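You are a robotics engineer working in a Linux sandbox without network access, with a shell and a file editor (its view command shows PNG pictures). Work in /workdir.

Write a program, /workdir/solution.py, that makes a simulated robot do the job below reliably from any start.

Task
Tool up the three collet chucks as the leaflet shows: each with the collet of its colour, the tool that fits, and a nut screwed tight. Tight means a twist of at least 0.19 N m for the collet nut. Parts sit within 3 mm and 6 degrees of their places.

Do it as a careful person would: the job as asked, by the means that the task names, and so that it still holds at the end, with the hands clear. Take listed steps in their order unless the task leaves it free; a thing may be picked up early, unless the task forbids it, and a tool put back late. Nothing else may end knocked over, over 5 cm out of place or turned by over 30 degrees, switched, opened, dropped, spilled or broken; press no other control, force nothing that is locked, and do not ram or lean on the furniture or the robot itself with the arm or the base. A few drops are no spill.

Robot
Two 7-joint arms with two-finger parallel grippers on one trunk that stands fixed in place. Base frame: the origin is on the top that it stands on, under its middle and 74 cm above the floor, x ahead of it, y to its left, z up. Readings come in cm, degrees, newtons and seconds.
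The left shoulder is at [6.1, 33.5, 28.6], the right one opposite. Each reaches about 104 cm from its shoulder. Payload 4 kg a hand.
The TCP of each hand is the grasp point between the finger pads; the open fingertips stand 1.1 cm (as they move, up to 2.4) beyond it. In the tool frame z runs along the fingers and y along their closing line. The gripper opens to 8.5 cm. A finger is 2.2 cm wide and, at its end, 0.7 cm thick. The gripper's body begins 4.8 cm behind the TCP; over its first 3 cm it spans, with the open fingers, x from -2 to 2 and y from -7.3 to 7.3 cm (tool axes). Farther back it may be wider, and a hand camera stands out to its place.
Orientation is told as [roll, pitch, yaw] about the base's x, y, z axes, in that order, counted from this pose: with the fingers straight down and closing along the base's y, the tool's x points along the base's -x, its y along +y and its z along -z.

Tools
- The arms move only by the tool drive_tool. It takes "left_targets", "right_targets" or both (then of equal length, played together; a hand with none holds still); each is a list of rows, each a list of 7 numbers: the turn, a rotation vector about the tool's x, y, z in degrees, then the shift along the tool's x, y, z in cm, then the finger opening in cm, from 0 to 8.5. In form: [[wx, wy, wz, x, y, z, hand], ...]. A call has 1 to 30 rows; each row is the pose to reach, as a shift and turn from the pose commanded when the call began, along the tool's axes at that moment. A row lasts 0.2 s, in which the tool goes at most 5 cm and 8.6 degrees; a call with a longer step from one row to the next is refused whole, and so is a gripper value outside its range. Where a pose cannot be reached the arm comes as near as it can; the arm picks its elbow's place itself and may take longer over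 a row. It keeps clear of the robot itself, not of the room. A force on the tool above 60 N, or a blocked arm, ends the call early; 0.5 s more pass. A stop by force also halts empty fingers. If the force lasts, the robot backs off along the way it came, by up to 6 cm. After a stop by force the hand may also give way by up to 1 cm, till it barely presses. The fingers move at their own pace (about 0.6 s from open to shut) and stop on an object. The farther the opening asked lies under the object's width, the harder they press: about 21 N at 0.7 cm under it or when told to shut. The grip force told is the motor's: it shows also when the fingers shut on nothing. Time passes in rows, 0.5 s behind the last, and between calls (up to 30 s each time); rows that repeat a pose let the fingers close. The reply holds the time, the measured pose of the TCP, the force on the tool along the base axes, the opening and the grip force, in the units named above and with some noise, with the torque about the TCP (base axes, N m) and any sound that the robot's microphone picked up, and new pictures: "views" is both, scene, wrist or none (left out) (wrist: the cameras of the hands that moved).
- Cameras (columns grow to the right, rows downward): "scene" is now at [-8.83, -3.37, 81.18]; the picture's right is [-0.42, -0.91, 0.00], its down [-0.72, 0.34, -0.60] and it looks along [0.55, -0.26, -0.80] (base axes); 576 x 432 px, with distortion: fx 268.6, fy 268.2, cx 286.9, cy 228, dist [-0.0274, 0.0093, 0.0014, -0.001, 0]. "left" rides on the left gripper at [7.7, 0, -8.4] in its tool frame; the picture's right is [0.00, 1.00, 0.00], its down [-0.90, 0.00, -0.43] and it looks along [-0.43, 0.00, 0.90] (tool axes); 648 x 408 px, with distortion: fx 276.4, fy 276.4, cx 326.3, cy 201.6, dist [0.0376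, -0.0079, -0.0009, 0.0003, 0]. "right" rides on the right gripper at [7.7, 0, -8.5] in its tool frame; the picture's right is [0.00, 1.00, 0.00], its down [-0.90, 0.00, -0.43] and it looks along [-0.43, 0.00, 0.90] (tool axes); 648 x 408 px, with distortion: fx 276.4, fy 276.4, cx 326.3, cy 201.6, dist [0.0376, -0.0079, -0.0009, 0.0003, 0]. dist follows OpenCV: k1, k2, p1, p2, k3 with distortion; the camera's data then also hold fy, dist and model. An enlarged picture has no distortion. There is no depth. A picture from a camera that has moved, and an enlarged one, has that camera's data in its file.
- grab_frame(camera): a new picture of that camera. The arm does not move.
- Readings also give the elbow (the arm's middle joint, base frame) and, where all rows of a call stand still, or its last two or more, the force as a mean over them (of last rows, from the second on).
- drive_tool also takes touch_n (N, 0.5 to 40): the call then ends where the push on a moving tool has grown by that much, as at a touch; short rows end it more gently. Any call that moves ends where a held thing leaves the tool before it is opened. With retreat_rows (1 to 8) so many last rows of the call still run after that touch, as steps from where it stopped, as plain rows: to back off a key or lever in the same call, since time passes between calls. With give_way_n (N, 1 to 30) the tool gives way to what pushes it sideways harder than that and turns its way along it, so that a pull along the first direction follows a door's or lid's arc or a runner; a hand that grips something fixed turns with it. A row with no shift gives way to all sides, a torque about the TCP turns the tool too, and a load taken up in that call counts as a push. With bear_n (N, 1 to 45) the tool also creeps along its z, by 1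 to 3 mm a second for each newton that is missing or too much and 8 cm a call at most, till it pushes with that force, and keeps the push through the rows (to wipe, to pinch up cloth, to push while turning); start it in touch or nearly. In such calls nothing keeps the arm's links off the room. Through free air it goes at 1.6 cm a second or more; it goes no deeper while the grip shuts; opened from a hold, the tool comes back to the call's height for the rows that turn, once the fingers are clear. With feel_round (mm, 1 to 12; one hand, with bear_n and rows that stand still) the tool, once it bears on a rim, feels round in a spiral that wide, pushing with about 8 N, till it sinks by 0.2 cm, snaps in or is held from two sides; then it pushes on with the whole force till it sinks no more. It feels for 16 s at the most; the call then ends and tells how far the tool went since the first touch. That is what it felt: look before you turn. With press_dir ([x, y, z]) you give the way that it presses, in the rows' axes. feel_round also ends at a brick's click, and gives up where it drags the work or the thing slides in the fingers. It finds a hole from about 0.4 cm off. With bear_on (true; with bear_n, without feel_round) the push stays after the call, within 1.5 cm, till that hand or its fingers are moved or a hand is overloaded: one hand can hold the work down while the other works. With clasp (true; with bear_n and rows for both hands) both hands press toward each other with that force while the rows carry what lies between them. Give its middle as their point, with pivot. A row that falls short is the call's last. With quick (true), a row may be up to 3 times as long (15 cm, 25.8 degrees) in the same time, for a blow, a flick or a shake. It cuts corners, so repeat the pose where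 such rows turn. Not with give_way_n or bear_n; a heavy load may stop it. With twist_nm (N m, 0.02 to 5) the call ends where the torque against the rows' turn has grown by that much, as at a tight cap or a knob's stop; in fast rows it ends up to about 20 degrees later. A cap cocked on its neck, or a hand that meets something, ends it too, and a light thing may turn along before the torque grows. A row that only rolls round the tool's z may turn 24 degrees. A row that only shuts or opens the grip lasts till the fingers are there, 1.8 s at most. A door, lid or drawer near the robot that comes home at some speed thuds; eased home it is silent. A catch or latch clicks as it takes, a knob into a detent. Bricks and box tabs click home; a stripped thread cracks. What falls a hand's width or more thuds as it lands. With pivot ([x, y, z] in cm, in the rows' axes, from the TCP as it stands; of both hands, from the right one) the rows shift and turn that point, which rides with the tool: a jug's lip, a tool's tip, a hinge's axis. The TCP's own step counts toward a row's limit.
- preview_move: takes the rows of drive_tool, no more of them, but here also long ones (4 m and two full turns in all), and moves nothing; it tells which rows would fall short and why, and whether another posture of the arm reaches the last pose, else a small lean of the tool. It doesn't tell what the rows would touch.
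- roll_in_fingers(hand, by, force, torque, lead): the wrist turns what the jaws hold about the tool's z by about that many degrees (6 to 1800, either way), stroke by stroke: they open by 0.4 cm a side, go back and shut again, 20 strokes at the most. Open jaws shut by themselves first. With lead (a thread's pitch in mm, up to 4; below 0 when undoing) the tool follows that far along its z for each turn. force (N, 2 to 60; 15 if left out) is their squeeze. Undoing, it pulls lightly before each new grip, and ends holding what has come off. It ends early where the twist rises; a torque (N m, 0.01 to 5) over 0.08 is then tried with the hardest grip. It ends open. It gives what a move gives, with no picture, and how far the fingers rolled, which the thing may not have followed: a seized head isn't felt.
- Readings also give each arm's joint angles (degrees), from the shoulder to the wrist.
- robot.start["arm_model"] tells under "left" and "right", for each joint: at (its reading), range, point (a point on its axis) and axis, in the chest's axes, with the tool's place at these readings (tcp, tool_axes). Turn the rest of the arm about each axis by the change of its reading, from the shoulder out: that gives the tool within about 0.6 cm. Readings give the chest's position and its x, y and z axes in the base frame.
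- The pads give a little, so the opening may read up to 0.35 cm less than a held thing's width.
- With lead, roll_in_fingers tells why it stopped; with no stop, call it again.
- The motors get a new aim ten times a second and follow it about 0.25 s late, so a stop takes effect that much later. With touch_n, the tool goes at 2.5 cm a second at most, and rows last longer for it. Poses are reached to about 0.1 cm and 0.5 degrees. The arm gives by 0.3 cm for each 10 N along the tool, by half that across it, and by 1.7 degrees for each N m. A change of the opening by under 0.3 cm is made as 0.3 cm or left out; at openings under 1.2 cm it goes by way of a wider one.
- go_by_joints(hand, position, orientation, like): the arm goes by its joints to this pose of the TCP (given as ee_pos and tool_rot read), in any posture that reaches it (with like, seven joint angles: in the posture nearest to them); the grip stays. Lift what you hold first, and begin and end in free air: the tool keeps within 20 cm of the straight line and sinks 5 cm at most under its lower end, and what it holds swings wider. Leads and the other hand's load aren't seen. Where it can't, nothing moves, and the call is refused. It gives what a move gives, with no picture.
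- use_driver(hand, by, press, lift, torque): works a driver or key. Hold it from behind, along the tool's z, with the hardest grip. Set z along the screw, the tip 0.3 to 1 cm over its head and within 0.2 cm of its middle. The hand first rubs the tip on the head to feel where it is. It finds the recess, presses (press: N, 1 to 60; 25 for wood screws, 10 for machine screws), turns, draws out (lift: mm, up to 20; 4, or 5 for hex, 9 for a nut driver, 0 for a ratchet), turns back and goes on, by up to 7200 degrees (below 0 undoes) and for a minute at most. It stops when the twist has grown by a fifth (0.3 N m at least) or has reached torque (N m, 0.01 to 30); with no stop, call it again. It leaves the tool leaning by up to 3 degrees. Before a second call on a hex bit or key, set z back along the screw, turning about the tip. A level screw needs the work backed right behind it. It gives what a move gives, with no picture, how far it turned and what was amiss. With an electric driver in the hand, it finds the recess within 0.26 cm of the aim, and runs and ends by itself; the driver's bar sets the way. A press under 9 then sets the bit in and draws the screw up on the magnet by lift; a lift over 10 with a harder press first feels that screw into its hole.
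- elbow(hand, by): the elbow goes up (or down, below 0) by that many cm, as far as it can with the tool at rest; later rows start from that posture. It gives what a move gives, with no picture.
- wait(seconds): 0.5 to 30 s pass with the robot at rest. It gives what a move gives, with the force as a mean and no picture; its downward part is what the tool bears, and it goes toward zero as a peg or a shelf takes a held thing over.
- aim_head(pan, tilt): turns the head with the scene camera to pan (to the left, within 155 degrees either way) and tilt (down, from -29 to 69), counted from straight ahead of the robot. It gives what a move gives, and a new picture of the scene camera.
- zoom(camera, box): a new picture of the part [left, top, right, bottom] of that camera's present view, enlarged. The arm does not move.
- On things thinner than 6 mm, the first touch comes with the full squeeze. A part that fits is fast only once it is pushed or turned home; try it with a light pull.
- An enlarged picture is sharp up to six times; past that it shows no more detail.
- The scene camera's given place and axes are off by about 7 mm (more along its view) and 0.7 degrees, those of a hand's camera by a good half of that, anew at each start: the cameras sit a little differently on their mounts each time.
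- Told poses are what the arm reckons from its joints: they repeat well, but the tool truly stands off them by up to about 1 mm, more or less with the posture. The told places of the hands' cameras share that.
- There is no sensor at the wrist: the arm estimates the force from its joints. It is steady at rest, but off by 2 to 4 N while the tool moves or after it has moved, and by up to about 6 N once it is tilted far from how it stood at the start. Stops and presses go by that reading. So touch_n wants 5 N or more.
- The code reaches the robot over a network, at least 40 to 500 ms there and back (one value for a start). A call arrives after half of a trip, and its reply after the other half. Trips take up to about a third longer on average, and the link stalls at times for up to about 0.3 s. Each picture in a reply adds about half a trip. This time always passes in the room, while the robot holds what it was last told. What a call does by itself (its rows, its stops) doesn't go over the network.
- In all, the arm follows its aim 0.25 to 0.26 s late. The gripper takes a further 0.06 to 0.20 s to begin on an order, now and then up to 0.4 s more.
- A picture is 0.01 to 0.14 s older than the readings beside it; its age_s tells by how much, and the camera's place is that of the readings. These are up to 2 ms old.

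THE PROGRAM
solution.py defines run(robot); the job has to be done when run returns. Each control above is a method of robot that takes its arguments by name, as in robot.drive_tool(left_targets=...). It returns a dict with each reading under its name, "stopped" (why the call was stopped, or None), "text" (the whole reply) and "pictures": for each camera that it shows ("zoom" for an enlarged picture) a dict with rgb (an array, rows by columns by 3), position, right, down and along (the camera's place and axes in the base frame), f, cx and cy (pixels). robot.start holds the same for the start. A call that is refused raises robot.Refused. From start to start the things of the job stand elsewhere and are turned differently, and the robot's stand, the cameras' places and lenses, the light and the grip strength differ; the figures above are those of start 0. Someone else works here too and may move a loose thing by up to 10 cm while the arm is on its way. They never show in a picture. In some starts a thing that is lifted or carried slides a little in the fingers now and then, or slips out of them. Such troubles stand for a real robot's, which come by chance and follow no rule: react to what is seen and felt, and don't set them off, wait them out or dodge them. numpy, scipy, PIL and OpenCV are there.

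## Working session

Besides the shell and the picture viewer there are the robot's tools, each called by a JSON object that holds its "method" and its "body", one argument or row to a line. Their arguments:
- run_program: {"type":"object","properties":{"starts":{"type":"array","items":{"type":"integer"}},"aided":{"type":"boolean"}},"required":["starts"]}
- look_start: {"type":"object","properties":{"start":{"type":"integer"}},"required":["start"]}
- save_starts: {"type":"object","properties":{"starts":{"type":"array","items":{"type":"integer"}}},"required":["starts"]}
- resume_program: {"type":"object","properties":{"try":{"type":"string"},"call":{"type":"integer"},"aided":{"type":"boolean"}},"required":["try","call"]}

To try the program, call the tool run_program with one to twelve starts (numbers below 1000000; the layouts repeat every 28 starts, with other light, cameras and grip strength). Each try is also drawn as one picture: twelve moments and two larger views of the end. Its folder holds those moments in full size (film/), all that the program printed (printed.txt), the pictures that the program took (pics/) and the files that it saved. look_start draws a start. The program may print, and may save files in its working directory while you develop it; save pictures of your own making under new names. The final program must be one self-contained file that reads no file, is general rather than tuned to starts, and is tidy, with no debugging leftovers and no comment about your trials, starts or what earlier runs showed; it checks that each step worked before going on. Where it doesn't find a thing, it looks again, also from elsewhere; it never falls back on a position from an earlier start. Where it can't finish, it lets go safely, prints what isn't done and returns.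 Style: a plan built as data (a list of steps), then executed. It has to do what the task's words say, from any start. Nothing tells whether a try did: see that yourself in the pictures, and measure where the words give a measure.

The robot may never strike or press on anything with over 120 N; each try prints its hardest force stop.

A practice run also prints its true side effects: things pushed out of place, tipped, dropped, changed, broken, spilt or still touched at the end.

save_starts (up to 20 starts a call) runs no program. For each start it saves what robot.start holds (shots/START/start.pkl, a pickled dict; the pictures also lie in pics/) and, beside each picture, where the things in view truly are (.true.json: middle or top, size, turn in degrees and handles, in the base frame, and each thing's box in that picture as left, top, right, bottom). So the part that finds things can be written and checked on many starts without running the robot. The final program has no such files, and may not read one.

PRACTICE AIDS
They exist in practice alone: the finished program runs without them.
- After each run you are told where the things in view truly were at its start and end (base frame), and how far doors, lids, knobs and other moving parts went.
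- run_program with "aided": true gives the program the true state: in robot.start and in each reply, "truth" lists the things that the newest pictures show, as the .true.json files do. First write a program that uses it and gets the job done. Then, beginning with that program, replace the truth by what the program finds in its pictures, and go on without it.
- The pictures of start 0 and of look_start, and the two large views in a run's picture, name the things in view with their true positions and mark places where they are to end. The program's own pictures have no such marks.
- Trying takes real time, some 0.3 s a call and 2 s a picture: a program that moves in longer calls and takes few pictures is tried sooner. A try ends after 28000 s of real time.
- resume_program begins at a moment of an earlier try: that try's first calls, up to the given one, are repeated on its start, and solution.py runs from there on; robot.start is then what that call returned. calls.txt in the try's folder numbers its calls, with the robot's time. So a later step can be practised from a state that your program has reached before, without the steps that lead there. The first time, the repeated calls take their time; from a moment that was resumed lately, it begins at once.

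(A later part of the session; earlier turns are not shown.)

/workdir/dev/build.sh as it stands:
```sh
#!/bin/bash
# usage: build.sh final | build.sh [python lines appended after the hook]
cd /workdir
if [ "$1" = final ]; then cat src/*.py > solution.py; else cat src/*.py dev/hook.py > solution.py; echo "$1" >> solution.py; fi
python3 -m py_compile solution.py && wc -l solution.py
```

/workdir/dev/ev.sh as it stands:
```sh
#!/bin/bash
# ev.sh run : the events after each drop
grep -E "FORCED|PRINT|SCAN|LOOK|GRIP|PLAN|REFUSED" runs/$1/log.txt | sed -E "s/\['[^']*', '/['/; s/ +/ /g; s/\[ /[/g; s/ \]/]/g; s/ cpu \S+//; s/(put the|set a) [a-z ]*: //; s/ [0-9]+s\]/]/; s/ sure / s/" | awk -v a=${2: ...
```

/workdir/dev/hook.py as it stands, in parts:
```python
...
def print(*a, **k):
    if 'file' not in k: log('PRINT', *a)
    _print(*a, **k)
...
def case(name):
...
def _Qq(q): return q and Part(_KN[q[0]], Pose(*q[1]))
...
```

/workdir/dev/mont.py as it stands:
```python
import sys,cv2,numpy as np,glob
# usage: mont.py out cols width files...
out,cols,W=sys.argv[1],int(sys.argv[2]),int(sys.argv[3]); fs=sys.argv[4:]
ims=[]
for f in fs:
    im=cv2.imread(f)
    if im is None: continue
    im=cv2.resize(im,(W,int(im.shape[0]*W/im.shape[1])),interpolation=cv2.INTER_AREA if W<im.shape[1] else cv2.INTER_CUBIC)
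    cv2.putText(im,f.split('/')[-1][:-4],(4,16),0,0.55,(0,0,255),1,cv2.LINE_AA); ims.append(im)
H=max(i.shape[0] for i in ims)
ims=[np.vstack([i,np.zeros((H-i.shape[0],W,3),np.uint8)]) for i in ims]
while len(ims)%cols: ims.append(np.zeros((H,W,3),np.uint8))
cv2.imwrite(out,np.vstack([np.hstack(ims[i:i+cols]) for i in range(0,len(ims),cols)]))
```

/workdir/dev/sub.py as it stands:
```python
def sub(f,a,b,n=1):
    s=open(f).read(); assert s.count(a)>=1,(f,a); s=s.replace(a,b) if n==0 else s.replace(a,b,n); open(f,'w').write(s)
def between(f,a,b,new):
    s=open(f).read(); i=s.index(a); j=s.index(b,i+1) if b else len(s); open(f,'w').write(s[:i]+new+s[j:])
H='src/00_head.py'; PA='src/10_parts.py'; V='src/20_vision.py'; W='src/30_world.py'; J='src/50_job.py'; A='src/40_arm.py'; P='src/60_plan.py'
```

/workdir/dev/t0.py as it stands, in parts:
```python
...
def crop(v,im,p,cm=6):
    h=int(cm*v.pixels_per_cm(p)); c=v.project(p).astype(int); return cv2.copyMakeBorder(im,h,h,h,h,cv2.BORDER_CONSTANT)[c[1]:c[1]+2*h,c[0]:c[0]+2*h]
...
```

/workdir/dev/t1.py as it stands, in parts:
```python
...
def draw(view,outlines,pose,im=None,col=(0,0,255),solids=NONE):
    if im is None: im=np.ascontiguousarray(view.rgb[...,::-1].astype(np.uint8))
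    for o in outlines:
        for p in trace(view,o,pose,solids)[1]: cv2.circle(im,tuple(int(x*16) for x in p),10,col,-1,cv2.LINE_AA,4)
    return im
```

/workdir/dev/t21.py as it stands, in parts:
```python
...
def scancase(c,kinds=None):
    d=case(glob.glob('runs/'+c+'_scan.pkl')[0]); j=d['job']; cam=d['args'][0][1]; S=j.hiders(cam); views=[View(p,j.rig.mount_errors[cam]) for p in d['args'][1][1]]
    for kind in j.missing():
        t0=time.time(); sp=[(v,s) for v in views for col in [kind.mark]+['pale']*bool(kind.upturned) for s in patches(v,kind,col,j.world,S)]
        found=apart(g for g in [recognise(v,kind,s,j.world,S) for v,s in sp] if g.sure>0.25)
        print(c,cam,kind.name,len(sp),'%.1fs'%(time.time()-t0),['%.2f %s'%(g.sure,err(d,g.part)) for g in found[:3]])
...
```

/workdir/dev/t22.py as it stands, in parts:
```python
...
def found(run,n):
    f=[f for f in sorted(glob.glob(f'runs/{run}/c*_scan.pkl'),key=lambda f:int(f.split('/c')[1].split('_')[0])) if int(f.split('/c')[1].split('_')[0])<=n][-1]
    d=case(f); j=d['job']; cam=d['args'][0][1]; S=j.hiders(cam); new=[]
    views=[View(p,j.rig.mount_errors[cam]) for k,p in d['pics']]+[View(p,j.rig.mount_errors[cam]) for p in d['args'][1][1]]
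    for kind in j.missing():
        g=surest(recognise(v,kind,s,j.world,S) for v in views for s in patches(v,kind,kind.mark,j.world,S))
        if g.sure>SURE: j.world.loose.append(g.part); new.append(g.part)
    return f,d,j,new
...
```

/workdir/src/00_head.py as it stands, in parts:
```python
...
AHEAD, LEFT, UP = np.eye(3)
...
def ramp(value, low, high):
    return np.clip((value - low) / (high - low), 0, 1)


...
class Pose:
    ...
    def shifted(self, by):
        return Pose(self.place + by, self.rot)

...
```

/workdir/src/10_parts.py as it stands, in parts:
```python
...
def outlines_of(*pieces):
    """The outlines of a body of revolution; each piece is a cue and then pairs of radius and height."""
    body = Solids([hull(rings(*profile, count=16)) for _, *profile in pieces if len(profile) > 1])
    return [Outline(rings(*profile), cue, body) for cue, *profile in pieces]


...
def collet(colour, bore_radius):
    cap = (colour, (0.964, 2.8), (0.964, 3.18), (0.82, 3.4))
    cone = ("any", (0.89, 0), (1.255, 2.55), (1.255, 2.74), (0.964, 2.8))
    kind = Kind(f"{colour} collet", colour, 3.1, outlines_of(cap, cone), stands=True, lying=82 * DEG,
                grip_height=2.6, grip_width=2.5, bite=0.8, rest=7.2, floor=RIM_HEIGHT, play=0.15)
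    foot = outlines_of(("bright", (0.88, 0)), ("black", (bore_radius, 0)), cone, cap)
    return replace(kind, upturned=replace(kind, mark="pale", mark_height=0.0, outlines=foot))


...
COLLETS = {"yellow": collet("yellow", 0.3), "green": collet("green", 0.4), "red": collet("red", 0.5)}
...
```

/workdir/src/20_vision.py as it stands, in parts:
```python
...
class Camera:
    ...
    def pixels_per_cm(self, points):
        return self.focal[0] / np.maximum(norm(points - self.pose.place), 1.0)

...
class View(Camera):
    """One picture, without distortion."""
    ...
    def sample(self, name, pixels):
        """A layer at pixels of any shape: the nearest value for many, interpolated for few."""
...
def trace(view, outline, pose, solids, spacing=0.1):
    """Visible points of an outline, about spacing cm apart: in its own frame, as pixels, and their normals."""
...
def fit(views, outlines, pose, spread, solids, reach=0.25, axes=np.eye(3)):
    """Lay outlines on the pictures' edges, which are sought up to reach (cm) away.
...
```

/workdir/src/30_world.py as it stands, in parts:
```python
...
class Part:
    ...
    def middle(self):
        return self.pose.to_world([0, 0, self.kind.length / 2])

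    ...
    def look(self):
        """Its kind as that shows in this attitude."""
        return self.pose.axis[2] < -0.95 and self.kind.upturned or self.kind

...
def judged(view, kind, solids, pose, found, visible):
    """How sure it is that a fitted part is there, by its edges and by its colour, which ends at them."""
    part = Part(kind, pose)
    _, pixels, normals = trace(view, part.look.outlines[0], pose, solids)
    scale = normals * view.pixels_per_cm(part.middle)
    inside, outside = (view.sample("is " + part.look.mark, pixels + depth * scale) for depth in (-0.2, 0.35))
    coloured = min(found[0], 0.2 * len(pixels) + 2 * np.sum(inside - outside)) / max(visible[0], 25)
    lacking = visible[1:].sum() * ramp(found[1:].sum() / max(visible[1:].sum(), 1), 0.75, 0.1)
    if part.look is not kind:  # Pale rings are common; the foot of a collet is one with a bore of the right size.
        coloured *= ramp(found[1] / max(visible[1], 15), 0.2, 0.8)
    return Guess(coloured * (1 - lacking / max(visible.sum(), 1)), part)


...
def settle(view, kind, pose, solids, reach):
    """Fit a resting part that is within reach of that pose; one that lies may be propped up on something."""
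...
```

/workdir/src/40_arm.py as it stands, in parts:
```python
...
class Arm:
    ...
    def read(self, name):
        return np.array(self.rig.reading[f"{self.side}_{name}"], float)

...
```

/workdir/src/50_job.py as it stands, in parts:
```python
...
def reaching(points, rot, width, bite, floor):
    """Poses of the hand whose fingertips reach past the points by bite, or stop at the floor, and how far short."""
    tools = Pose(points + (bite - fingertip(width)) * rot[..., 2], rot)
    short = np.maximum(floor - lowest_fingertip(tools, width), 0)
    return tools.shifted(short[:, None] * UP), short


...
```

{"method": "resume_program", "body": {
  "try": "016_start16",
  "call": 137,
  "aided": true
}}

```text
start 16: the program ran to its end; ended at 660 s after 195 calls; force stops 0; side effects: none; picture: runs/019_start16/film.png
truly, at the start (base frame, cm): yellow collet middle [26.9, 4.5, 1.7], turned -147.0 degrees; grinding point middle [20.0, -7.0, 3.9], turned 0.0 degrees; green collet middle [15.7, -21.2, 1.7], turned -21.0 degrees; deburring brush middle [25.5, -7.0, 3.9], turned 0.0 degrees; red collet middle [25.4, -24.4, 1.7], turned -11.0 degrees; edge finder middle [14.5, -7.0, 3.9], turned 0.0 degrees; collet nut middle [85.2, -10.8, 1.0], turned 138.0 degrees; collet nut middle [70.6, -14.4, 1.0], turned -51.0 degrees; collet nut middle [44.9, -22.2, 1.0], turned 113.0 degrees; leaflet middle [44.9, 24.7, 13.3], turned 13.0 degrees
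truly, at the end (base frame, cm): yellow collet middle [38.5, -10.0, 8.9], turned 172.0 degrees; grinding point middle [20.0, -7.0, 3.9], turned 0.0 degrees; green collet middle [48.0, -10.0, 8.9], turned 23.0 degrees; deburring brush middle [25.5, -7.0, 3.9], turned 0.0 degrees; red collet middle [57.5, -10.0, 8.9], turned 38.0 degrees; edge finder middle [14.5, -7.0, 3.9], turned 0.0 degrees; collet nut middle [85.2, -10.8, 1.0], turned 138.0 degrees; collet nut middle [70.6, -14.4, 1.0], turned -51.0 degrees; collet nut middle [44.9, -22.2, 1.0], turned 113.0 degrees; leaflet middle [44.9, 24.7, 13.3], turned 13.0 degrees
put the red collet into the red chuck: the red collet slipped out of the fingers
All three chucks are tooled up.
```

{"method": "resume_program", "body": {
  "try": "016_start21",
  "call": 211,
  "aided": true
}}

```text
start 21: the program ran to its end; ended at 821 s after 252 calls; force stops 0; side effects: none; picture: runs/020_start21/film.png
truly, at the start (base frame, cm): yellow collet middle [38.0, 3.3, 1.7], turned 49.0 degrees; grinding point middle [30.0, -7.0, 3.9], turned 0.0 degrees; green collet middle [52.7, 1.7, 1.7], turned 82.0 degrees; deburring brush middle [35.5, -7.0, 3.9], turned 0.0 degrees; red collet middle [19.5, -24.9, 1.7], turned 115.0 degrees; edge finder middle [24.5, -7.0, 3.9], turned 0.0 degrees; collet nut middle [79.2, -0.3, 1.0], turned -60.0 degrees; collet nut middle [69.4, -20.3, 1.0], turned 119.0 degrees; collet nut middle [78.2, -22.4, 1.0], turned -31.0 degrees; leaflet middle [66.6, 22.8, 13.3], turned 18.0 degrees
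truly, at the end (base frame, cm): yellow collet middle [32.3, -2.1, 1.1], turned -26.0 degrees; grinding point middle [49.1, -9.0, 9.8], turned -30.0 degrees; green collet middle [54.4, 0.5, 1.7], turned 85.0 degrees; deburring brush middle [35.5, -7.0, 3.9], turned 0.0 degrees; red collet middle [19.9, -26.1, 1.1], turned 107.0 degrees; edge finder middle [24.5, -7.0, 3.9], turned 0.0 degrees; collet nut middle [79.2, -0.3, 1.0], turned -60.0 degrees; collet nut middle [69.4, -20.3, 1.0], turned 119.0 degrees; collet nut middle [78.2, -22.4, 1.0], turned -31.0 degrees
put the grinding point into the yellow chuck: the grinding point is not seated in the yellow chuck
.5).arm.side
           ~~~~~~~~~~~^^^^^^^^^^^^^^^^^^^^^^^^^^^^^^^^^^^^^^^^^^^^^^^^^^^^^^^^^^^^^^^^^
  File "solution.py", line 1907, in w
    t0 = time.process_time(); r = g(self, *a, **k); _S['cpu'] = time.process_time() - t0; f(self, r, *a, **k); return r
                                  ~^^^^^^^^^^^^^^^
  File "solution.py", line 1280, in travel
    self.go(station.arm, station.posture)
    ~~~~~~~^^^^^^^^^^^^^^^^^^^^^^^^^^^^^^
  File "solution.py", line 1264, in go
    arm.swing(stop)
    ~~~~~~~~~^^^^^^
  File "solution.py", line 1055, in swing
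    reply = self.rig.call("go_by_joints", hand=self.side, position=goal.place.tolist(),
                          orientation=angles.tolist(), like=(posture / DEG).tolist())
  File "solution.py", line 1861, in _c
    if _S['n'] > CAP: raise RuntimeError('call cap')
                      ^^^^^^^^^^^^^^^^^^^^^^^^^^^^^^
RuntimeError: call cap
```

```bash
cd /workdir; W=150 dev/ev.sh 018_start14; echo; W=150 dev/ev.sh 019_start16 | head -60
```

```text
[13] SCAN scene [] missing []
[13] PLAN yellow collet [36.58 -24.66 1.15] sl82.8 ERR [0.08 -0.26 0.05] tilt 83 left ROUGH 4.4 cost 3.2 tilt 0
[17] LOOK True yellow collet [36.61 -24.51 1.13] sl81.3 ERR [0.11 -0.11 0.03] tilt 83 s1.00
[21] GRIP True yellow collet [36.61 -24.51 1.13] sl81.3 ERR [0.11 -0.01 0.03] tilt 86 s1.00 [0.01 1.68 1.6]
[28] PLAN yellow collet [44.05 6.98 1.22] sl82.7 ERR [0.05 0.28 0.12] tilt 83 left cost 2.7 tilt 22
[31] LOOK True yellow collet [43.95 6.65 1.21] sl79.3 ERR [-0.05 -0.05 0.11] tilt 83 s0.84
[35] GRIP True yellow collet [43.95 6.65 1.21] sl79.3 ERR [-0.05 -0.05 0.11] tilt 83 s0.85 [2.31 0. 2.99]
[36] REFUSED go_by_joints was refused: it found no way there; nothing moved {'hand': 'left', 'position': array([48., -9., 20.]), 'orientation': array(
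[48] PRINT All three chucks are tooled up.

[10] SCAN scene [] missing []
[10] PLAN red collet [20.85 -26.23 1.7] sl180.0 ERR [0.15 -0.13 0.] tilt 180 right cost 7.6 tilt 38
[13] LOOK True red collet [20.8 -26.02 1.7] sl180.0 ERR [0.1 0.08 0.] tilt 180 s0.49
[17] GRIP True red collet [20.8 -26.02 1.7] sl180.0 ERR [0.1 0.08 0.] tilt 180 s0.48 [-1.13 -0. 0.15]
[18] PRINT the red collet slipped out of the fingers
[30] SCAN scene [] missing []
[30] PLAN red collet [20.22 -26.15 1.7] sl180.0 ERR [0.12 -0.15 0.] tilt 180 right cost 7.4 tilt 38
[36] SCAN right ['edge finder [14.54 -7.16 3.9] sl0.0 ERR [0.04 -0.16 0.] tilt 0'] missing ['red collet']
[36] LOOK False red collet [20.22 -26.15 1.7] sl180.0 ERR [0.12 -0.15 0.] tilt 180 s0.37
[47] SCAN scene ['edge finder [14.54 -7.16 3.9] sl0.0 ERR [0.04 -0.16 0.] tilt 0'] missing ['red collet']
[51] SCAN right ['edge finder [14.54 -7.16 3.9] sl0.0 ERR [0.04 -0.16 0.] tilt 0'] missing ['red collet']
[54] SCAN right ['edge finder [14.54 -7.16 3.9] sl0.0 ERR [0.04 -0.16 0.] tilt 0'] missing ['red collet']
[56] SCAN right ['edge finder [14.54 -7.16 3.9] sl0.0 ERR [0.04 -0.16 0.] tilt 0'] missing ['red collet']
[59] SCAN right ['edge finder [14.54 -7.16 3.9] sl0.0 ERR [0.04 -0.16 0.] tilt 0'] missing ['red collet']
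[63] SCAN left ['edge finder [14.54 -7.16 3.9] sl0.0 ERR [0.04 -0.16 0.] tilt 0'] missing ['red collet']
[67] SCAN right ['edge finder [14.54 -7.16 3.9] sl0.0 ERR [0.04 -0.16 0.] tilt 0'] missing ['red collet']
[69] SCAN right ['edge finder [14.54 -7.16 3.9] sl0.0 ERR [0.04 -0.16 0.] tilt 0'] missing ['red collet']
[74] SCAN right ['edge finder [14.54 -7.16 3.9] sl0.0 ERR [0.04 -0.16 0.] tilt 0'] missing ['red collet']
[76] SCAN right ['edge finder [14.54 -7.16 3.9] sl0.0 ERR [0.04 -0.16 0.] tilt 0'] missing ['red collet']
[79] SCAN left ['edge finder [14.54 -7.16 3.9] sl0.0 ERR [0.04 -0.16 0.] tilt 0'] missing ['red collet']
[83] SCAN right ['edge finder [14.54 -7.16 3.9] sl0.0 ERR [0.04 -0.16 0.] tilt 0'] missing ['red collet']
[95] SCAN scene ['red collet [20.22 -26.15 1.7] sl180.0 ERR [0.12 -0.15 0.] tilt 180'] missing []
[95] PLAN red collet [20.22 -26.15 1.7] sl180.0 ERR [0.12 -0.15 0.] tilt 180 right cost 7.5 tilt 38
[101] SCAN right ['edge finder [14.54 -7.16 3.9] sl0.0 ERR [0.04 -0.16 0.] tilt 0'] missing ['red collet']
[101] LOOK False red collet [20.22 -26.15 1.7] sl180.0 ERR [0.12 -0.15 0.] tilt 180 s0.32
[112] SCAN scene ['edge finder [14.54 -7.16 3.9] sl0.0 ERR [0.04 -0.16 0.] tilt 0'] missing ['red collet']
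[116] SCAN right ['edge finder [14.54 -7.16 3.9] sl0.0 ERR [0.04 -0.16 0.] tilt 0'] missing ['red collet']
[119] SCAN right ['edge finder [14.54 -7.16 3.9] sl0.0 ERR [0.04 -0.16 0.] tilt 0'] missing ['red collet']
[121] SCAN right ['edge finder [14.54 -7.16 3.9] sl0.0 ERR [0.04 -0.16 0.] tilt 0'] missing ['red collet']
[124] SCAN right ['edge finder [14.54 -7.16 3.9] sl0.0 ERR [0.04 -0.16 0.] tilt 0'] missing ['red collet']
[127] SCAN left ['edge finder [14.54 -7.16 3.9] sl0.0 ERR [0.04 -0.16 0.] tilt 0'] missing ['red collet']
[131] SCAN right ['edge finder [14.54 -7.16 3.9] sl0.0 ERR [0.04 -0.16 0.] tilt 0'] missing ['red collet']
[133] SCAN right ['edge finder [14.54 -7.16 3.9] sl0.0 ERR [0.04 -0.16 0.] tilt 0'] missing ['red collet']
[138] SCAN right ['edge finder [14.54 -7.16 3.9] sl0.0 ERR [0.04 -0.16 0.] tilt 0'] missing ['red collet']
[140] SCAN right ['edge finder [14.54 -7.16 3.9] sl0.0 ERR [0.04 -0.16 0.] tilt 0'] missing ['red collet']
[143] SCAN left ['edge finder [14.54 -7.16 3.9] sl0.0 ERR [0.04 -0.16 0.] tilt 0'] missing ['red collet']
[147] SCAN right ['edge finder [14.54 -7.16 3.9] sl0.0 ERR [0.04 -0.16 0.] tilt 0'] missing ['red collet']
[159] SCAN scene ['red collet [20.22 -26.16 1.7] sl180.0 ERR [0.12 -0.16 0.] tilt 180'] missing []
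[159] PLAN red collet [20.22 -26.16 1.7] sl180.0 ERR [0.12 -0.16 0.] tilt 180 right cost 7.5 tilt 38
[163] LOOK True red collet [20.19 -25.95 1.7] sl180.0 ERR [0.09 0.05 0.] tilt 180 s0.54
[167] GRIP True red collet [20.19 -25.95 1.7] sl180.0 ERR [0.39 -0.05 0.] tilt 180 s0.46 [-1.14 0. 0.12]
[168] REFUSED go_by_joints was refused: it found no way there; nothing moved {'hand': 'right', 'position': array([59., -27., 11.]), 'orientation': arr
[174] PLAN red collet [59.54 -26.05 1.6] sl82.0 ERR [0.04 -0.05 0.5] tilt 83 right cost 2.2 tilt 7
[178] LOOK True red collet [59.57 -25.86 1.17] sl83.1 ERR [0.07 0.14 0.07] tilt 83 s1.00
[182] GRIP True red collet [59.57 -25.86 1.17] sl83.1 ERR [-0.03 0.14 0.07] tilt 82 s0.97 [-2.44 -0. 2.28]
[194] PRINT All three chucks are tooled up.
```

```bash
cd /workdir; python3 - <<'EOF'
exec(open('dev/t21.py').read().split("if __name__")[0])
out=[]
for f in sorted(glob.glob('runs/019_*/c*_look_again.pkl')+glob.glob('runs/019_*/c*_grip.pkl'))[:5]:
    d=case(f); j=d['job']; part=_Qq(d['args'][1][1]); side=d['args'][0][1]; v=View(d['pics'][0][1],d['state']['errs'][side])
    g=settle(v,part.kind,part.pose,NONE,0.6); _,fo,vi=fit([v],g.part.look.outlines,g.part.pose,[1,1,0,0,0,0],NONE); print(f[-22:],'%.2f'%g.sure,fo,vi,v.pixels_per_cm(part.mark))
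    im=draw(v,g.part.look.outlines,g.part.pose)
    o='/tmp/%s.png'%(f.split('/')[-1][:9]); cv2.imwrite(o,crop(v,im,part.middle,3)); out.append(o)
os.system('python3 dev/mont.py /tmp/m.png 5 280 '+' '.join(out[:10]))
EOF
```

```text
16/c012_look_again.pkl 0.45 [ 24  19 101  19] [ 46  25 102  27] 53.69902390454329
_start16/c015_grip.pkl 0.48 [ 29  22 109  20] [ 41  22 110  30] 66.97266048466479
16/c033_look_again.pkl 0.37 [ 23  16 102  18] [ 46  25 102  27] 53.6380147036054
16/c098_look_again.pkl 0.33 [ 23  15 102  18] [ 46  25 102  27] 53.434880333489325
16/c162_look_again.pkl 0.50 [ 23  22 102  19] [ 46  25 102  27] 53.658851903505344
```

View /tmp/m.png

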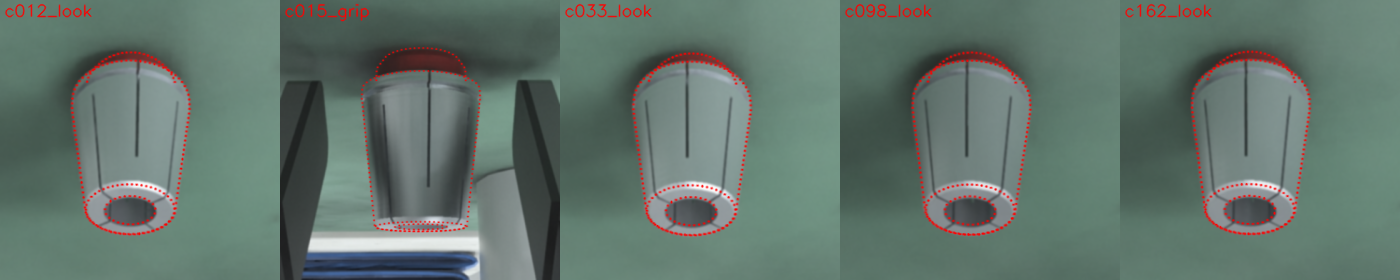

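```bash
cd /workdir; python3 - <<'EOF'
exec(open('dev/sub.py').read())
sub(PA,'("bright", (0.88, 0))','("any", (0.87, 0))')
sub(W,'coloured *= ramp(found[1] / max(visible[1], 15), 0.2, 0.8)','coloured *= np.interp(found[1] / max(visible[1], 15), [0.3, 0.7], [0.3, 1])')
sub(J,'''    return tools.shifted(short[:, None] * UP), short
''','''    # A tilted hand that stops short also goes ahead, so that the pads' lower corners still pass the point.
    return tools.shifted(short[:, None] * (UP + rot[..., 2] * [0.6, 0.6, 0])), short
''')
EOF
python3 - <<'EOF'
import os; os.chdir('/workdir')
exec(open('dev/t21.py').read().split("if __name__")[0])
for f in sorted(glob.glob('runs/019_*/c*_look_again.pkl')+glob.glob('runs/019_*/c*_grip.pkl'))[:6]:
    d=case(f); j=d['job']; part=_Qq(d['args'][1][1]); side=d['args'][0][1]; v=View(d['pics'][0][1],d['state']['errs'][side])
    print(f[-22:],['%.2f'%settle(v,k,part.pose,NONE,0.6).sure for k in COLLETS.values()])
for c in ('016_start16/c146','016_start16/c149','016_start16/c153','016_start18/c136','016_start18/c138','016_start18/c145'): scancase(c)
EOF
```

```text
16/c012_look_again.pkl ['0.14', '0.19', '0.48']
_start16/c015_grip.pkl ['0.48', '0.18', '0.39']
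16/c033_look_again.pkl ['0.15', '0.16', '0.52']
16/c098_look_again.pkl ['0.14', '0.23', '0.48']
16/c162_look_again.pkl ['0.14', '0.16', '0.52']
_start16/c165_grip.pkl ['0.49', '0.49', '0.54']
016_start16/c146 scene red collet 45 6.3s ['1.00 red collet [ 20.9 -26.3   1.7] sl180 ERR [ 0.2  -0.15  0.  ] tilt 180']
016_start16/c149 right red collet 8 1.5s ['1.00 red collet [ 20.9 -26.1   1.7] sl180 ERR [0.2  0.01 0.  ] tilt 180', '0.28 red collet [64.2 -7.9  1.7] sl180 ERR [43.53 18.22  0.  ] tilt 180']
016_start16/c153 right red collet 5 0.9s ['0.94 red collet [ 20.7 -26.1   1.7] sl180 ERR [ 0.04 -0.02  0.  ] tilt 180', '0.52 red collet [14.1 -0.6  1.1] sl80 ERR [-6.64 25.5  -0.63] tilt 180']
016_start18/c136 scene green collet 24 3.8s ['0.99 green collet [ 25.1 -27.6   1.7] sl180 ERR [-28.59 -20.62  -4.4 ] tilt 83', '0.31 green collet [39.6 -9.2  1.7] sl180 ERR [-14.1   -2.19  -4.4 ] tilt 83']
016_start18/c136 scene red collet 24 3.8s ['1.00 red collet [ 25.1 -27.6   1.7] sl180 ERR [-0.07 -0.13  0.  ] tilt 180']
016_start18/c138 right green collet 4 0.7s ['0.98 green collet [ 25.1 -27.5   1.7] sl180 ERR [-28.57 -20.49  -4.4 ] tilt 83']
016_start18/c138 right red collet 4 0.7s ['0.98 red collet [ 25.1 -27.5   1.7] sl180 ERR [-0.08  0.    0.  ] tilt 180']
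016_start18/c145 right red collet 3 0.6s ['0.98 red collet [ 25.2 -27.5   1.7] sl180 ERR [ 0.05 -0.02  0.  ] tilt 180']
```

```bash
cd /workdir; python3 - <<'EOF'
exec(open('dev/t21.py').read().split("if __name__")[0])
_j=judged
def judged(view,kind,solids,pose,found,visible):
    g=_j(view,kind,solids,pose,found,visible)
    if g.part.look is not kind and (found/np.maximum(visible,15))[1]>0.35:
        _,px,nm=trace(view,g.part.look.outlines[0],pose,solids); sc=nm*view.pixels_per_cm(g.part.middle); i,o=(view.sample('is pale',px+k*sc) for k in (-0.2,0.35))
        print('    ',kind.name[:3],g.part.middle.round(0),found,visible,'%.2f %.2f  s %.2f'%(i.mean(),o.mean(),g.sure))
    return g
for f in sorted(glob.glob('runs/019_*/c*_look_again.pkl')+glob.glob('runs/019_*/c*_grip.pkl'))[:3]:
    d=case(f); j=d['job']; part=_Qq(d['args'][1][1]); side=d['args'][0][1]; v=View(d['pics'][0][1],d['state']['errs'][side])
    [settle(v,k,part.pose,NONE,0.6).sure for k in COLLETS.values()]
for c in ('016_start16/c146','016_start16/c149','016_start18/c136'): scancase(c)
EOF
```

```text
     red [ 21. -26.   2.] [ 22  25 101  17] [ 46  25 102  27] 0.89 0.23  s 0.48
     yel [ 21. -26.   2.] [ 28  13 107   0] [ 40  13 110  30] 1.00 0.86  s 0.48
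     gre [ 20. -26.   2.] [20  8 72  2] [ 40  17 111  32] 1.00 0.88  s 0.18
     red [ 21. -26.   2.] [27 20 72  8] [ 40  22 111  31] 1.00 0.87  s 0.39
     red [ 20. -26.   2.] [ 24  21 101  17] [ 46  25 102  27] 0.86 0.27  s 0.52
     red [30. -9.  2.] [26 12 23  0] [51 29 62  0] 0.39 0.27  s 0.14
     red [ 21. -26.   2.] [56 32 87  0] [56 32 95 19] 1.00 0.04  s 1.00
016_start16/c146 scene red collet 45 6.8s ['1.00 red collet [ 20.9 -26.3   1.7] sl180 ERR [ 0.2  -0.15  0.  ] tilt 180']
     red [ 21. -26.   2.] [57 32 72  0] [57 32 85  0] 1.00 0.14  s 1.00
016_start16/c149 right red collet 8 1.6s ['1.00 red collet [ 20.9 -26.1   1.7] sl180 ERR [0.2  0.01 0.  ] tilt 180', '0.28 red collet [64.2 -7.9  1.7] sl180 ERR [43.53 18.22  0.  ] tilt 180']
     gre [ 40. -10.   2.] [24 14 41  0] [50 23 74  6] 0.38 0.36  s 0.15
     gre [ 25. -28.   2.] [53 25 91  0] [55 25 96 21] 1.00 0.00  s 0.96
     gre [40. -9.  2.] [25 15 24  0] [50 23 63  6] 0.33 0.17  s 0.31
     gre [ 25. -28.   2.] [37 24 68  0] [37 25 78 21] 1.00 0.00  s 0.99
016_start18/c136 scene green collet 24 4.0s ['0.99 green collet [ 25.1 -27.6   1.7] sl180 ERR [-28.59 -20.62  -4.4 ] tilt 83', '0.31 green collet [39.6 -9.2  1.7] sl180 ERR [-14.1   -2.19  -4.4 ] tilt 83']
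     red [ 40. -10.   2.] [24 18 40  0] [50 29 74  5] 0.37 0.37  s 0.14
     red [ 25. -28.   2.] [53 32 91  0] [55 32 96 21] 1.00 0.00  s 0.96
     red [57. -8.  7.] [15 10 34  1] [42 28 65 21] 0.49 0.66  s -0.03
     red [ 25. -28.   2.] [37 28 71  0] [37 28 77 21] 1.00 0.00  s 1.00
016_start18/c136 scene red collet 24 3.9s ['1.00 red collet [ 25.1 -27.6   1.7] sl180 ERR [-0.07 -0.13  0.  ] tilt 180']
```

```bash
cd /workdir; for prof in '(0.8, 0), (0.9, 0.12)' '(0.8, 0), (0.91, 0.18)' '(0.82, 0), (0.9, 0.07)'; do python3 - "$prof" <<'EOF'
import sys,re
exec(open('dev/sub.py').read())
s=open(PA).read(); s=re.sub(r'foot = outlines_of\(\("any", .*?\)\), \("black"','foot = outlines_of(("any", %s), ("black"'%sys.argv[1],s); open(PA,'w').write(s)
exec(open('dev/t21.py').read().split("if __name__")[0])
for f in sorted(glob.glob('runs/019_*/c*_look_again.pkl')+glob.glob('runs/019_*/c*_grip.pkl'))[:6]:
    d=case(f); j=d['job']; part=_Qq(d['args'][1][1]); side=d['args'][0][1]; v=View(d['pics'][0][1],d['state']['errs'][side])
    print(['%.2f'%settle(v,k,part.pose,NONE,0.6).sure for k in COLLETS.values()],end=' ')
print()
for c in ('016_start16/c149','016_start16/c153'): scancase(c)
EOF
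done
```

```text
['0.19', '0.20', '0.68'] ['0.14', '0.35', '0.49'] ['0.17', '0.30', '0.62'] ['0.18', '0.24', '0.64'] ['0.17', '0.20', '0.66'] ['0.47', '0.48', '0.52'] 
016_start16/c149 right red collet 8 1.6s ['1.00 red collet [ 20.9 -26.1   1.7] sl180 ERR [0.19 0.01 0.  ] tilt 180', '0.28 red collet [64.2 -7.8  1.7] sl180 ERR [43.53 18.26  0.  ] tilt 180']
016_start16/c153 right red collet 5 1.0s ['1.00 red collet [ 20.8 -26.1   1.7] sl180 ERR [ 0.08 -0.02  0.  ] tilt 180', '0.52 red collet [14.1 -0.6  1.1] sl80 ERR [-6.64 25.5  -0.63] tilt 180']
['0.06', '0.42', '0.27'] ['0.19', '0.24', '0.38'] ['0.05', '0.44', '0.22'] ['0.05', '0.42', '0.20'] ['0.06', '0.52', '0.24'] ['0.37', '0.21', '0.41'] 
016_start16/c149 right red collet 8 1.5s ['1.00 red collet [ 20.9 -26.1   1.7] sl180 ERR [0.18 0.01 0.  ] tilt 180', '0.34 red collet [64.3 -8.   1.7] sl180 ERR [43.63 18.07  0.  ] tilt 180']
016_start16/c153 right red collet 5 1.0s ['1.00 red collet [ 20.8 -26.1   1.7] sl180 ERR [ 0.06 -0.02  0.  ] tilt 180', '0.52 red collet [14.1 -0.6  1.1] sl80 ERR [-6.64 25.5  -0.63] tilt 180']
['0.23', '0.26', '0.81'] ['0.40', '0.18', '0.40'] ['0.22', '0.40', '0.67'] ['0.20', '0.42', '0.58'] ['0.22', '0.35', '0.85'] ['0.43', '0.47', '0.45'] 
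016_start16/c149 right red collet 8 1.7s ['1.00 red collet [ 20.9 -26.1   1.7] sl180 ERR [0.19 0.01 0.  ] tilt 180', '0.28 red collet [64.3 -8.   1.7] sl180 ERR [43.59 18.13  0.  ] tilt 180']
016_start16/c153 right red collet 5 1.1s ['1.00 red collet [ 20.8 -26.1   1.7] sl180 ERR [ 0.07 -0.02  0.  ] tilt 180', '0.52 red collet [14.1 -0.6  1.1] sl80 ERR [-6.64 25.5  -0.63] tilt 180']
```

```bash
cd /workdir; sed -i 's/("any", (0.82, 0), (0.9, 0.07))/("any", (0.81, 0), (0.895, 0.085))/' src/10_parts.py; grep -n "foot = " src/10_parts.py; rm -rf runs/016_*/pics runs/015_*/pics; dev/build.sh "DROP=0.7; DROP2=0.1; CAP=1000"
```

```text
75:    foot = outlines_of(("any", (0.81, 0), (0.895, 0.085)), ("black", (bore_radius, 0)), cone, cap)
2028 solution.py
```

{"method": "run_program", "body": {
  "starts": [22,24,26,27,14,16,18,21],
  "aided": true
}}

```text
start 22: the program ran to its end; ended at 1176 s after 442 calls; force stops 0; side effects: none; picture: runs/021_start22/film.png
truly, at the start (base frame, cm): yellow collet middle [41.2, -30.8, 1.7], turned -31.0 degrees; grinding point middle [30.0, -7.0, 3.9], turned 0.0 degrees; green collet middle [23.1, 4.1, 1.7], turned 2.0 degrees; deburring brush middle [35.5, -7.0, 3.9], turned 0.0 degrees; red collet middle [56.4, -20.1, 1.7], turned 177.0 degrees; edge finder middle [24.5, -7.0, 3.9], turned 0.0 degrees; collet nut middle [66.8, -19.4, 1.0], turned 60.0 degrees; collet nut middle [60.7, 2.8, 1.0], turned 7.0 degrees; collet nut middle [82.9, -19.6, 1.0], turned 157.0 degrees; leaflet middle [54.2, 26.3, 13.3], turned 9.0 degrees
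truly, at the end (base frame, cm): yellow collet middle [48.5, -10.0, 8.9], turned 113.0 degrees; grinding point middle [48.5, -10.0, 10.1], turned 120.0 degrees; green collet middle [58.0, -10.1, 8.9], turned -158.0 degrees; deburring brush middle [58.0, -10.0, 10.1], turned -5.0 degrees; red collet middle [67.5, -10.0, 8.9], turned 22.0 degrees; edge finder middle [67.5, -10.0, 10.1], turned -30.0 degrees; collet nut middle [48.5, -10.0, 9.6], turned 124.0 degrees; collet nut middle [58.0, -10.0, 9.6], turned -56.0 degrees; collet nut middle [67.5, -10.0, 9.6], turned 157.0 degrees
put the yellow collet into the yellow chuck: the yellow collet slipped out of the fingers
put the green collet into the green chuck: the green collet slipped out of the fingers
put the red collet into the red chuck: the red collet slipped out of the fingers
put the grinding point into the yellow chuck: the grinding point slipped out of the fingers
put the deburring brush into the green chuck: the deburring brush slipped out of the fingers
set a nut on the yellow chuck: the nut slipped out of the fingers
set a nut on the green chuck: the nut slipped out of the fingers
set a nut on the red chuck: the nut slipped out of the fingers
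All three chucks are tooled up.

start 24: the program ran to its end; ended at 1135 s after 419 calls; force stops 0; side effects: none; picture: runs/021_start24/film.png
truly, at the start (base frame, cm): yellow collet middle [39.1, 4.3, 1.7], turned -108.0 degrees; grinding point middle [30.0, -7.0, 3.9], turned 0.0 degrees; green collet middle [27.9, 0.4, 1.7], turned 126.0 degrees; deburring brush middle [35.5, -7.0, 3.9], turned 0.0 degrees; red collet middle [43.8, -25.9, 1.7], turned -11.0 degrees; edge finder middle [24.5, -7.0, 3.9], turned 0.0 degrees; collet nut middle [66.9, -28.0, 1.0], turned 31.0 degrees; collet nut middle [89.6, -1.5, 1.0], turned 68.0 degrees; collet nut middle [52.6, -22.0, 1.0], turned 117.0 degrees; leaflet middle [61.3, 26.6, 13.3], turned -6.0 degrees
truly, at the end (base frame, cm): yellow collet middle [48.5, -10.0, 8.9], turned 8.0 degrees; grinding point middle [48.5, -10.0, 10.1], turned -31.0 degrees; green collet middle [58.0, -10.1, 8.9], turned 40.0 degrees; deburring brush middle [58.0, -10.1, 10.1], turned 14.0 degrees; red collet middle [67.5, -9.9, 8.9], turned -6.0 degrees; edge finder middle [67.5, -9.9, 10.1], turned -26.0 degrees; collet nut middle [58.0, -10.0, 9.6], turned 51.0 degrees; collet nut middle [48.5, -10.0, 9.6], turned 56.0 degrees; collet nut middle [67.5, -10.0, 9.6], turned -133.0 degrees
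put the yellow collet into the yellow chuck: the yellow collet slipped out of the fingers
put the grinding point into the yellow chuck: the grinding point slipped out of the fingers
set a nut on the yellow chuck: the nut slipped out of the fingers
set a nut on the yellow chuck: the nut slipped out of the fingers
set a nut on the green chuck: the nut slipped out of the fingers
set a nut on the red chuck: the nut slipped out of the fingers
All three chucks are tooled up.

start 26: the program ran to its end; ended at 1237 s after 471 calls; force stops 0; side effects: none; picture: runs/021_start26/film.png
truly, at the start (base frame, cm): yellow collet middle [52.3, -1.0, 1.7], turned -83.0 degrees; grinding point middle [30.0, -7.0, 3.9], turned 0.0 degrees; green collet middle [32.7, 8.0, 1.7], turned 174.0 degrees; deburring brush middle [35.5, -7.0, 3.9], turned 0.0 degrees; red collet middle [50.1, -24.2, 1.7], turned -17.0 degrees; edge finder middle [24.5, -7.0, 3.9], turned 0.0 degrees; collet nut middle [63.7, 0.2, 1.0], turned 21.0 degrees; collet nut middle [84.6, -14.0, 1.0], turned -128.0 degrees; collet nut middle [66.0, -21.0, 1.0], turned 98.0 degrees; leaflet middle [66.8, 20.3, 13.3], turned -5.0 degrees
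truly, at the end (base frame, cm): yellow collet middle [48.5, -10.0, 8.9], turned -82.0 degrees; grinding point middle [48.5, -10.1, 10.1], turned 45.0 degrees; green collet middle [58.0, -10.0, 8.9], turned -86.0 degrees; deburring brush middle [58.1, -10.0, 10.1], turned 7.0 degrees; red collet middle [67.5, -10.0, 8.9], turned -23.0 degrees; edge finder middle [67.5, -10.0, 10.1], turned -62.0 degrees; collet nut middle [58.0, -10.0, 9.6], turned -35.0 degrees; collet nut middle [67.5, -10.0, 9.6], turned -45.0 degrees; collet nut middle [48.5, -10.0, 9.6], turned 159.0 degrees
put the yellow collet into the yellow chuck: the yellow collet slipped out of the fingers
put the green collet into the green chuck: the green collet slipped out of the fingers
put the red collet into the red chuck: the red collet slipped out of the fingers
put the grinding point into the yellow chuck: the grinding point slipped out of the fingers
put the edge finder into the red chuck: the edge finder slipped out of the fingers
put the edge finder into the red chuck: the edge finder slipped out of the fingers
set a nut on the green chuck: the nut slipped out of the fingers
set a nut on the green chuck: the nut slipped out of the fingers
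set a nut on the red chuck: the nut slipped out of the fingers
All three chucks are tooled up.

start 27: the program ran to its end; ended at 1001 s after 389 calls; force stops 0; side effects: none; picture: runs/021_start27/film.png
truly, at the start (base frame, cm): yellow collet middle [41.4, -1.5, 1.7], turned 70.0 degrees; grinding point middle [30.0, -7.0, 3.9], turned 0.0 degrees; green collet middle [29.7, -25.2, 1.7], turned -172.0 degrees; deburring brush middle [35.5, -7.0, 3.9], turned 0.0 degrees; red collet middle [53.8, -19.5, 1.7], turned 109.0 degrees; edge finder middle [24.5, -7.0, 3.9], turned 0.0 degrees; collet nut middle [65.1, -25.2, 1.0], turned -159.0 degrees; collet nut middle [68.8, 1.1, 1.0], turned 57.0 degrees; collet nut middle [74.4, -27.2, 1.0], turned 156.0 degrees; leaflet middle [54.9, 19.1, 13.3], turned 9.0 degrees
truly, at the end (base frame, cm): yellow collet middle [48.5, -10.0, 8.9], turned 75.0 degrees; grinding point middle [48.5, -10.0, 10.1], turned -15.0 degrees; green collet middle [58.1, -10.0, 8.9], turned -114.0 degrees; deburring brush middle [58.1, -10.0, 10.1], turned -118.0 degrees; red collet middle [67.5, -10.0, 8.9], turned -99.0 degrees; edge finder middle [67.5, -10.0, 10.1], turned -45.0 degrees; collet nut middle [48.5, -10.0, 9.6], turned -126.0 degrees; collet nut middle [58.0, -10.0, 9.6], turned 92.0 degrees; collet nut middle [67.5, -10.0, 9.6], turned 12.0 degrees
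put the yellow collet into the yellow chuck: the yellow collet slipped out of the fingers
put the green collet into the green chuck: the green collet slipped out of the fingers
put the red collet into the red chuck: the red collet slipped out of the fingers
put the deburring brush into the green chuck: the deburring brush slipped out of the fingers
set a nut on the yellow chuck: the nut slipped out of the fingers
All three chucks are tooled up.

start 14: the program ran to its end; ended at 1872 s after 784 calls; force stops 0; side effects: none; picture: runs/021_start14/film.png
truly, at the start (base frame, cm): yellow collet middle [25.2, -25.8, 1.7], turned -164.0 degrees; grinding point middle [30.0, -7.0, 3.9], turned 0.0 degrees; green collet middle [34.0, -23.7, 1.7], turned 101.0 degrees; deburring brush middle [35.5, -7.0, 3.9], turned 0.0 degrees; red collet middle [52.5, -1.7, 1.7], turned 142.0 degrees; edge finder middle [24.5, -7.0, 3.9], turned 0.0 degrees; collet nut middle [88.0, -11.2, 1.0], turned 105.0 degrees; collet nut middle [81.8, 0.2, 1.0], turned 42.0 degrees; collet nut middle [68.4, -23.6, 1.0], turned -45.0 degrees; leaflet middle [61.0, 23.1, 13.3], turned -20.0 degrees
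truly, at the end (base frame, cm): yellow collet middle [48.5, -10.1, 8.9], turned 68.0 degrees; grinding point middle [48.5, -10.1, 10.1], turned 66.0 degrees; green collet middle [58.0, -10.0, 8.9], turned 80.0 degrees; deburring brush middle [57.9, -9.9, 10.1], turned 146.0 degrees; red collet middle [67.5, -10.0, 8.9], turned -115.0 degrees; edge finder middle [67.5, -10.0, 10.1], turned 24.0 degrees; collet nut middle [67.5, -10.0, 9.6], turned 170.0 degrees; collet nut middle [58.0, -10.0, 9.6], turned 35.0 degrees; collet nut middle [48.5, -10.0, 9.6], turned -28.0 degrees
put the yellow collet into the yellow chuck: the yellow collet slipped out of the fingers
put the green collet into the green chuck: the green collet slipped out of the fingers
put the red collet into the red chuck: the red collet slipped out of the fingers
put the red collet into the red chuck: the red collet slipped out of the fingers
put the grinding point into the yellow chuck: the grinding point slipped out of the fingers
put the grinding point into the yellow chuck: the grinding point slipped out of the fingers
put the deburring brush into the green chuck: the deburring brush slipped out of the fingers
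put the edge finder into the red chuck: the edge finder slipped out of the fingers
All three chucks are tooled up.

start 16: the program ran to its end; ended at 1456 s after 746 calls; force stops 0; side effects: none; picture: runs/021_start16/film.png
truly, at the start (base frame, cm): yellow collet middle [26.9, 4.5, 1.7], turned -147.0 degrees; grinding point middle [20.0, -7.0, 3.9], turned 0.0 degrees; green collet middle [15.7, -21.2, 1.7], turned -21.0 degrees; deburring brush middle [25.5, -7.0, 3.9], turned 0.0 degrees; red collet middle [25.4, -24.4, 1.7], turned -11.0 degrees; edge finder middle [14.5, -7.0, 3.9], turned 0.0 degrees; collet nut middle [85.2, -10.8, 1.0], turned 138.0 degrees; collet nut middle [70.6, -14.4, 1.0], turned -51.0 degrees; collet nut middle [44.9, -22.2, 1.0], turned 113.0 degrees; leaflet middle [44.9, 24.7, 13.3], turned 13.0 degrees
truly, at the end (base frame, cm): yellow collet middle [38.5, -10.0, 8.9], turned -97.0 degrees; grinding point middle [38.6, -10.0, 10.1], turned 2.0 degrees; green collet middle [8.3, -26.9, 1.1], turned -43.0 degrees; deburring brush middle [25.5, -7.0, 3.9], turned 0.0 degrees; red collet middle [57.5, -10.0, 8.9], turned -6.0 degrees; edge finder middle [57.5, -10.1, 10.1], turned -9.0 degrees; collet nut middle [57.5, -10.0, 9.6], turned 141.0 degrees; collet nut middle [38.5, -10.0, 9.6], turned 4.0 degrees; collet nut middle [47.3, -21.0, 2.1], turned 104.0 degrees
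put the yellow collet into the yellow chuck: the yellow collet slipped out of the fingers
put the green collet into the green chuck: the green collet slipped out of the fingers
put the green collet into the green chuck: go_by_joints was refused: it found no way there; nothing moved
put the green collet into the green chuck: go_by_joints was refused: it found no way there; nothing moved
put the green collet into the green chuck: go_by_joints was refused: it found no way there; nothing moved
put the red collet into the red chuck: the red collet slipped out of the fingers
put the red collet into the red chuck: the red collet slipped out of the fingers
put the edge finder into the red chuck: the edge finder slipped out of the fingers
put the edge finder into the red chuck: the edge finder slipped out of the fingers
set a nut on the red chuck: the nut slipped out of the fingers
put the green collet into the green chuck: go_by_joints was refused: it found no way there; nothing moved
put the green collet into the green chuck: go_by_joints was refused: it found no way there; nothing moved
put the green collet into the green chuck: go_by_joints was refused: it found no way there; nothing moved
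put the green collet into the green chuck: go_by_joints was refused: it found no way there; nothing moved
put the green collet into the green chuck: go_by_joints was refused: it found no way there; nothing moved
put the green collet into the green chuck: go_by_joints was refused: it found no way there; nothing moved
put the green collet into the green chuck: go_by_joints was refused: it found no way there; nothing moved
put the green collet into the green chuck: go_by_joints was refused: it found no way there; nothing moved
Not done: put the green collet into the green chuck; put the deburring brush into the green chuck; set a nut on the green chuck; screw the nut of the green chuck tight

start 18: the program ran to its end; ended at 921 s after 327 calls; force stops 0; side effects: none; picture: runs/021_start18/film.png
truly, at the start (base frame, cm): yellow collet middle [55.0, 1.8, 1.7], turned -162.0 degrees; grinding point middle [30.0, -7.0, 3.9], turned 0.0 degrees; green collet middle [30.5, 6.3, 1.7], turned 22.0 degrees; deburring brush middle [35.5, -7.0, 3.9], turned 0.0 degrees; red collet middle [21.5, -26.3, 1.7], turned -161.0 degrees; edge finder middle [24.5, -7.0, 3.9], turned 0.0 degrees; collet nut middle [71.7, -26.2, 1.0], turned -159.0 degrees; collet nut middle [77.7, 1.8, 1.0], turned -162.0 degrees; collet nut middle [88.7, -4.0, 1.0], turned -167.0 degrees; leaflet middle [56.6, 25.9, 13.3], turned 5.0 degrees
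truly, at the end (base frame, cm): yellow collet middle [48.5, -10.0, 8.9], turned 174.0 degrees; grinding point middle [48.5, -10.0, 10.1], turned 19.0 degrees; green collet middle [58.0, -10.0, 8.9], turned 28.0 degrees; deburring brush middle [58.0, -10.0, 10.1], turned -66.0 degrees; red collet middle [67.5, -10.1, 8.9], turned -36.0 degrees; edge finder middle [67.5, -10.1, 10.1], turned -30.0 degrees; collet nut middle [48.5, -10.0, 9.6], turned -128.0 degrees; collet nut middle [67.5, -10.0, 9.6], turned -88.0 degrees; collet nut middle [58.0, -10.0, 9.6], turned -151.0 degrees
put the grinding point into the yellow chuck: the grinding point slipped out of the fingers
put the deburring brush into the green chuck: the deburring brush slipped out of the fingers
set a nut on the green chuck: the nut slipped out of the fingers
set a nut on the red chuck: the nut slipped out of the fingers
All three chucks are tooled up.

start 21: the program ran to its end; ended at 1412 s after 495 calls; force stops 0; side effects: none; picture: runs/021_start21/film.png
truly, at the start (base frame, cm): yellow collet middle [38.0, 3.3, 1.7], turned 49.0 degrees; grinding point middle [30.0, -7.0, 3.9], turned 0.0 degrees; green collet middle [52.7, 1.7, 1.7], turned 82.0 degrees; deburring brush middle [35.5, -7.0, 3.9], turned 0.0 degrees; red collet middle [19.5, -24.9, 1.7], turned 115.0 degrees; edge finder middle [24.5, -7.0, 3.9], turned 0.0 degrees; collet nut middle [79.2, -0.3, 1.0], turned -60.0 degrees; collet nut middle [69.4, -20.3, 1.0], turned 119.0 degrees; collet nut middle [78.2, -22.4, 1.0], turned -31.0 degrees; leaflet middle [66.6, 22.8, 13.3], turned 18.0 degrees
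truly, at the end (base frame, cm): yellow collet middle [48.5, -10.0, 8.9], turned 35.0 degrees; grinding point middle [48.5, -9.9, 10.1], turned 14.0 degrees; green collet middle [58.0, -10.0, 8.9], turned 34.0 degrees; deburring brush middle [58.0, -10.0, 10.1], turned -15.0 degrees; red collet middle [67.5, -10.1, 8.9], turned 158.0 degrees; edge finder middle [67.5, -10.1, 10.1], turned 63.0 degrees; collet nut middle [67.5, -10.0, 9.6], turned 171.0 degrees; collet nut middle [48.5, -10.0, 9.6], turned -148.0 degrees; collet nut middle [58.0, -10.0, 9.6], turned 9.0 degrees
put the yellow collet into the yellow chuck: the yellow collet slipped out of the fingers
put the green collet into the green chuck: the green collet slipped out of the fingers
put the red collet into the red chuck: the red collet slipped out of the fingers
put the grinding point into the yellow chuck: the grinding point slipped out of the fingers
put the edge finder into the red chuck: the edge finder slipped out of the fingers
set a nut on the yellow chuck: the nut slipped out of the fingers
set a nut on the green chuck: the nut slipped out of the fingers
All three chucks are tooled up.
```

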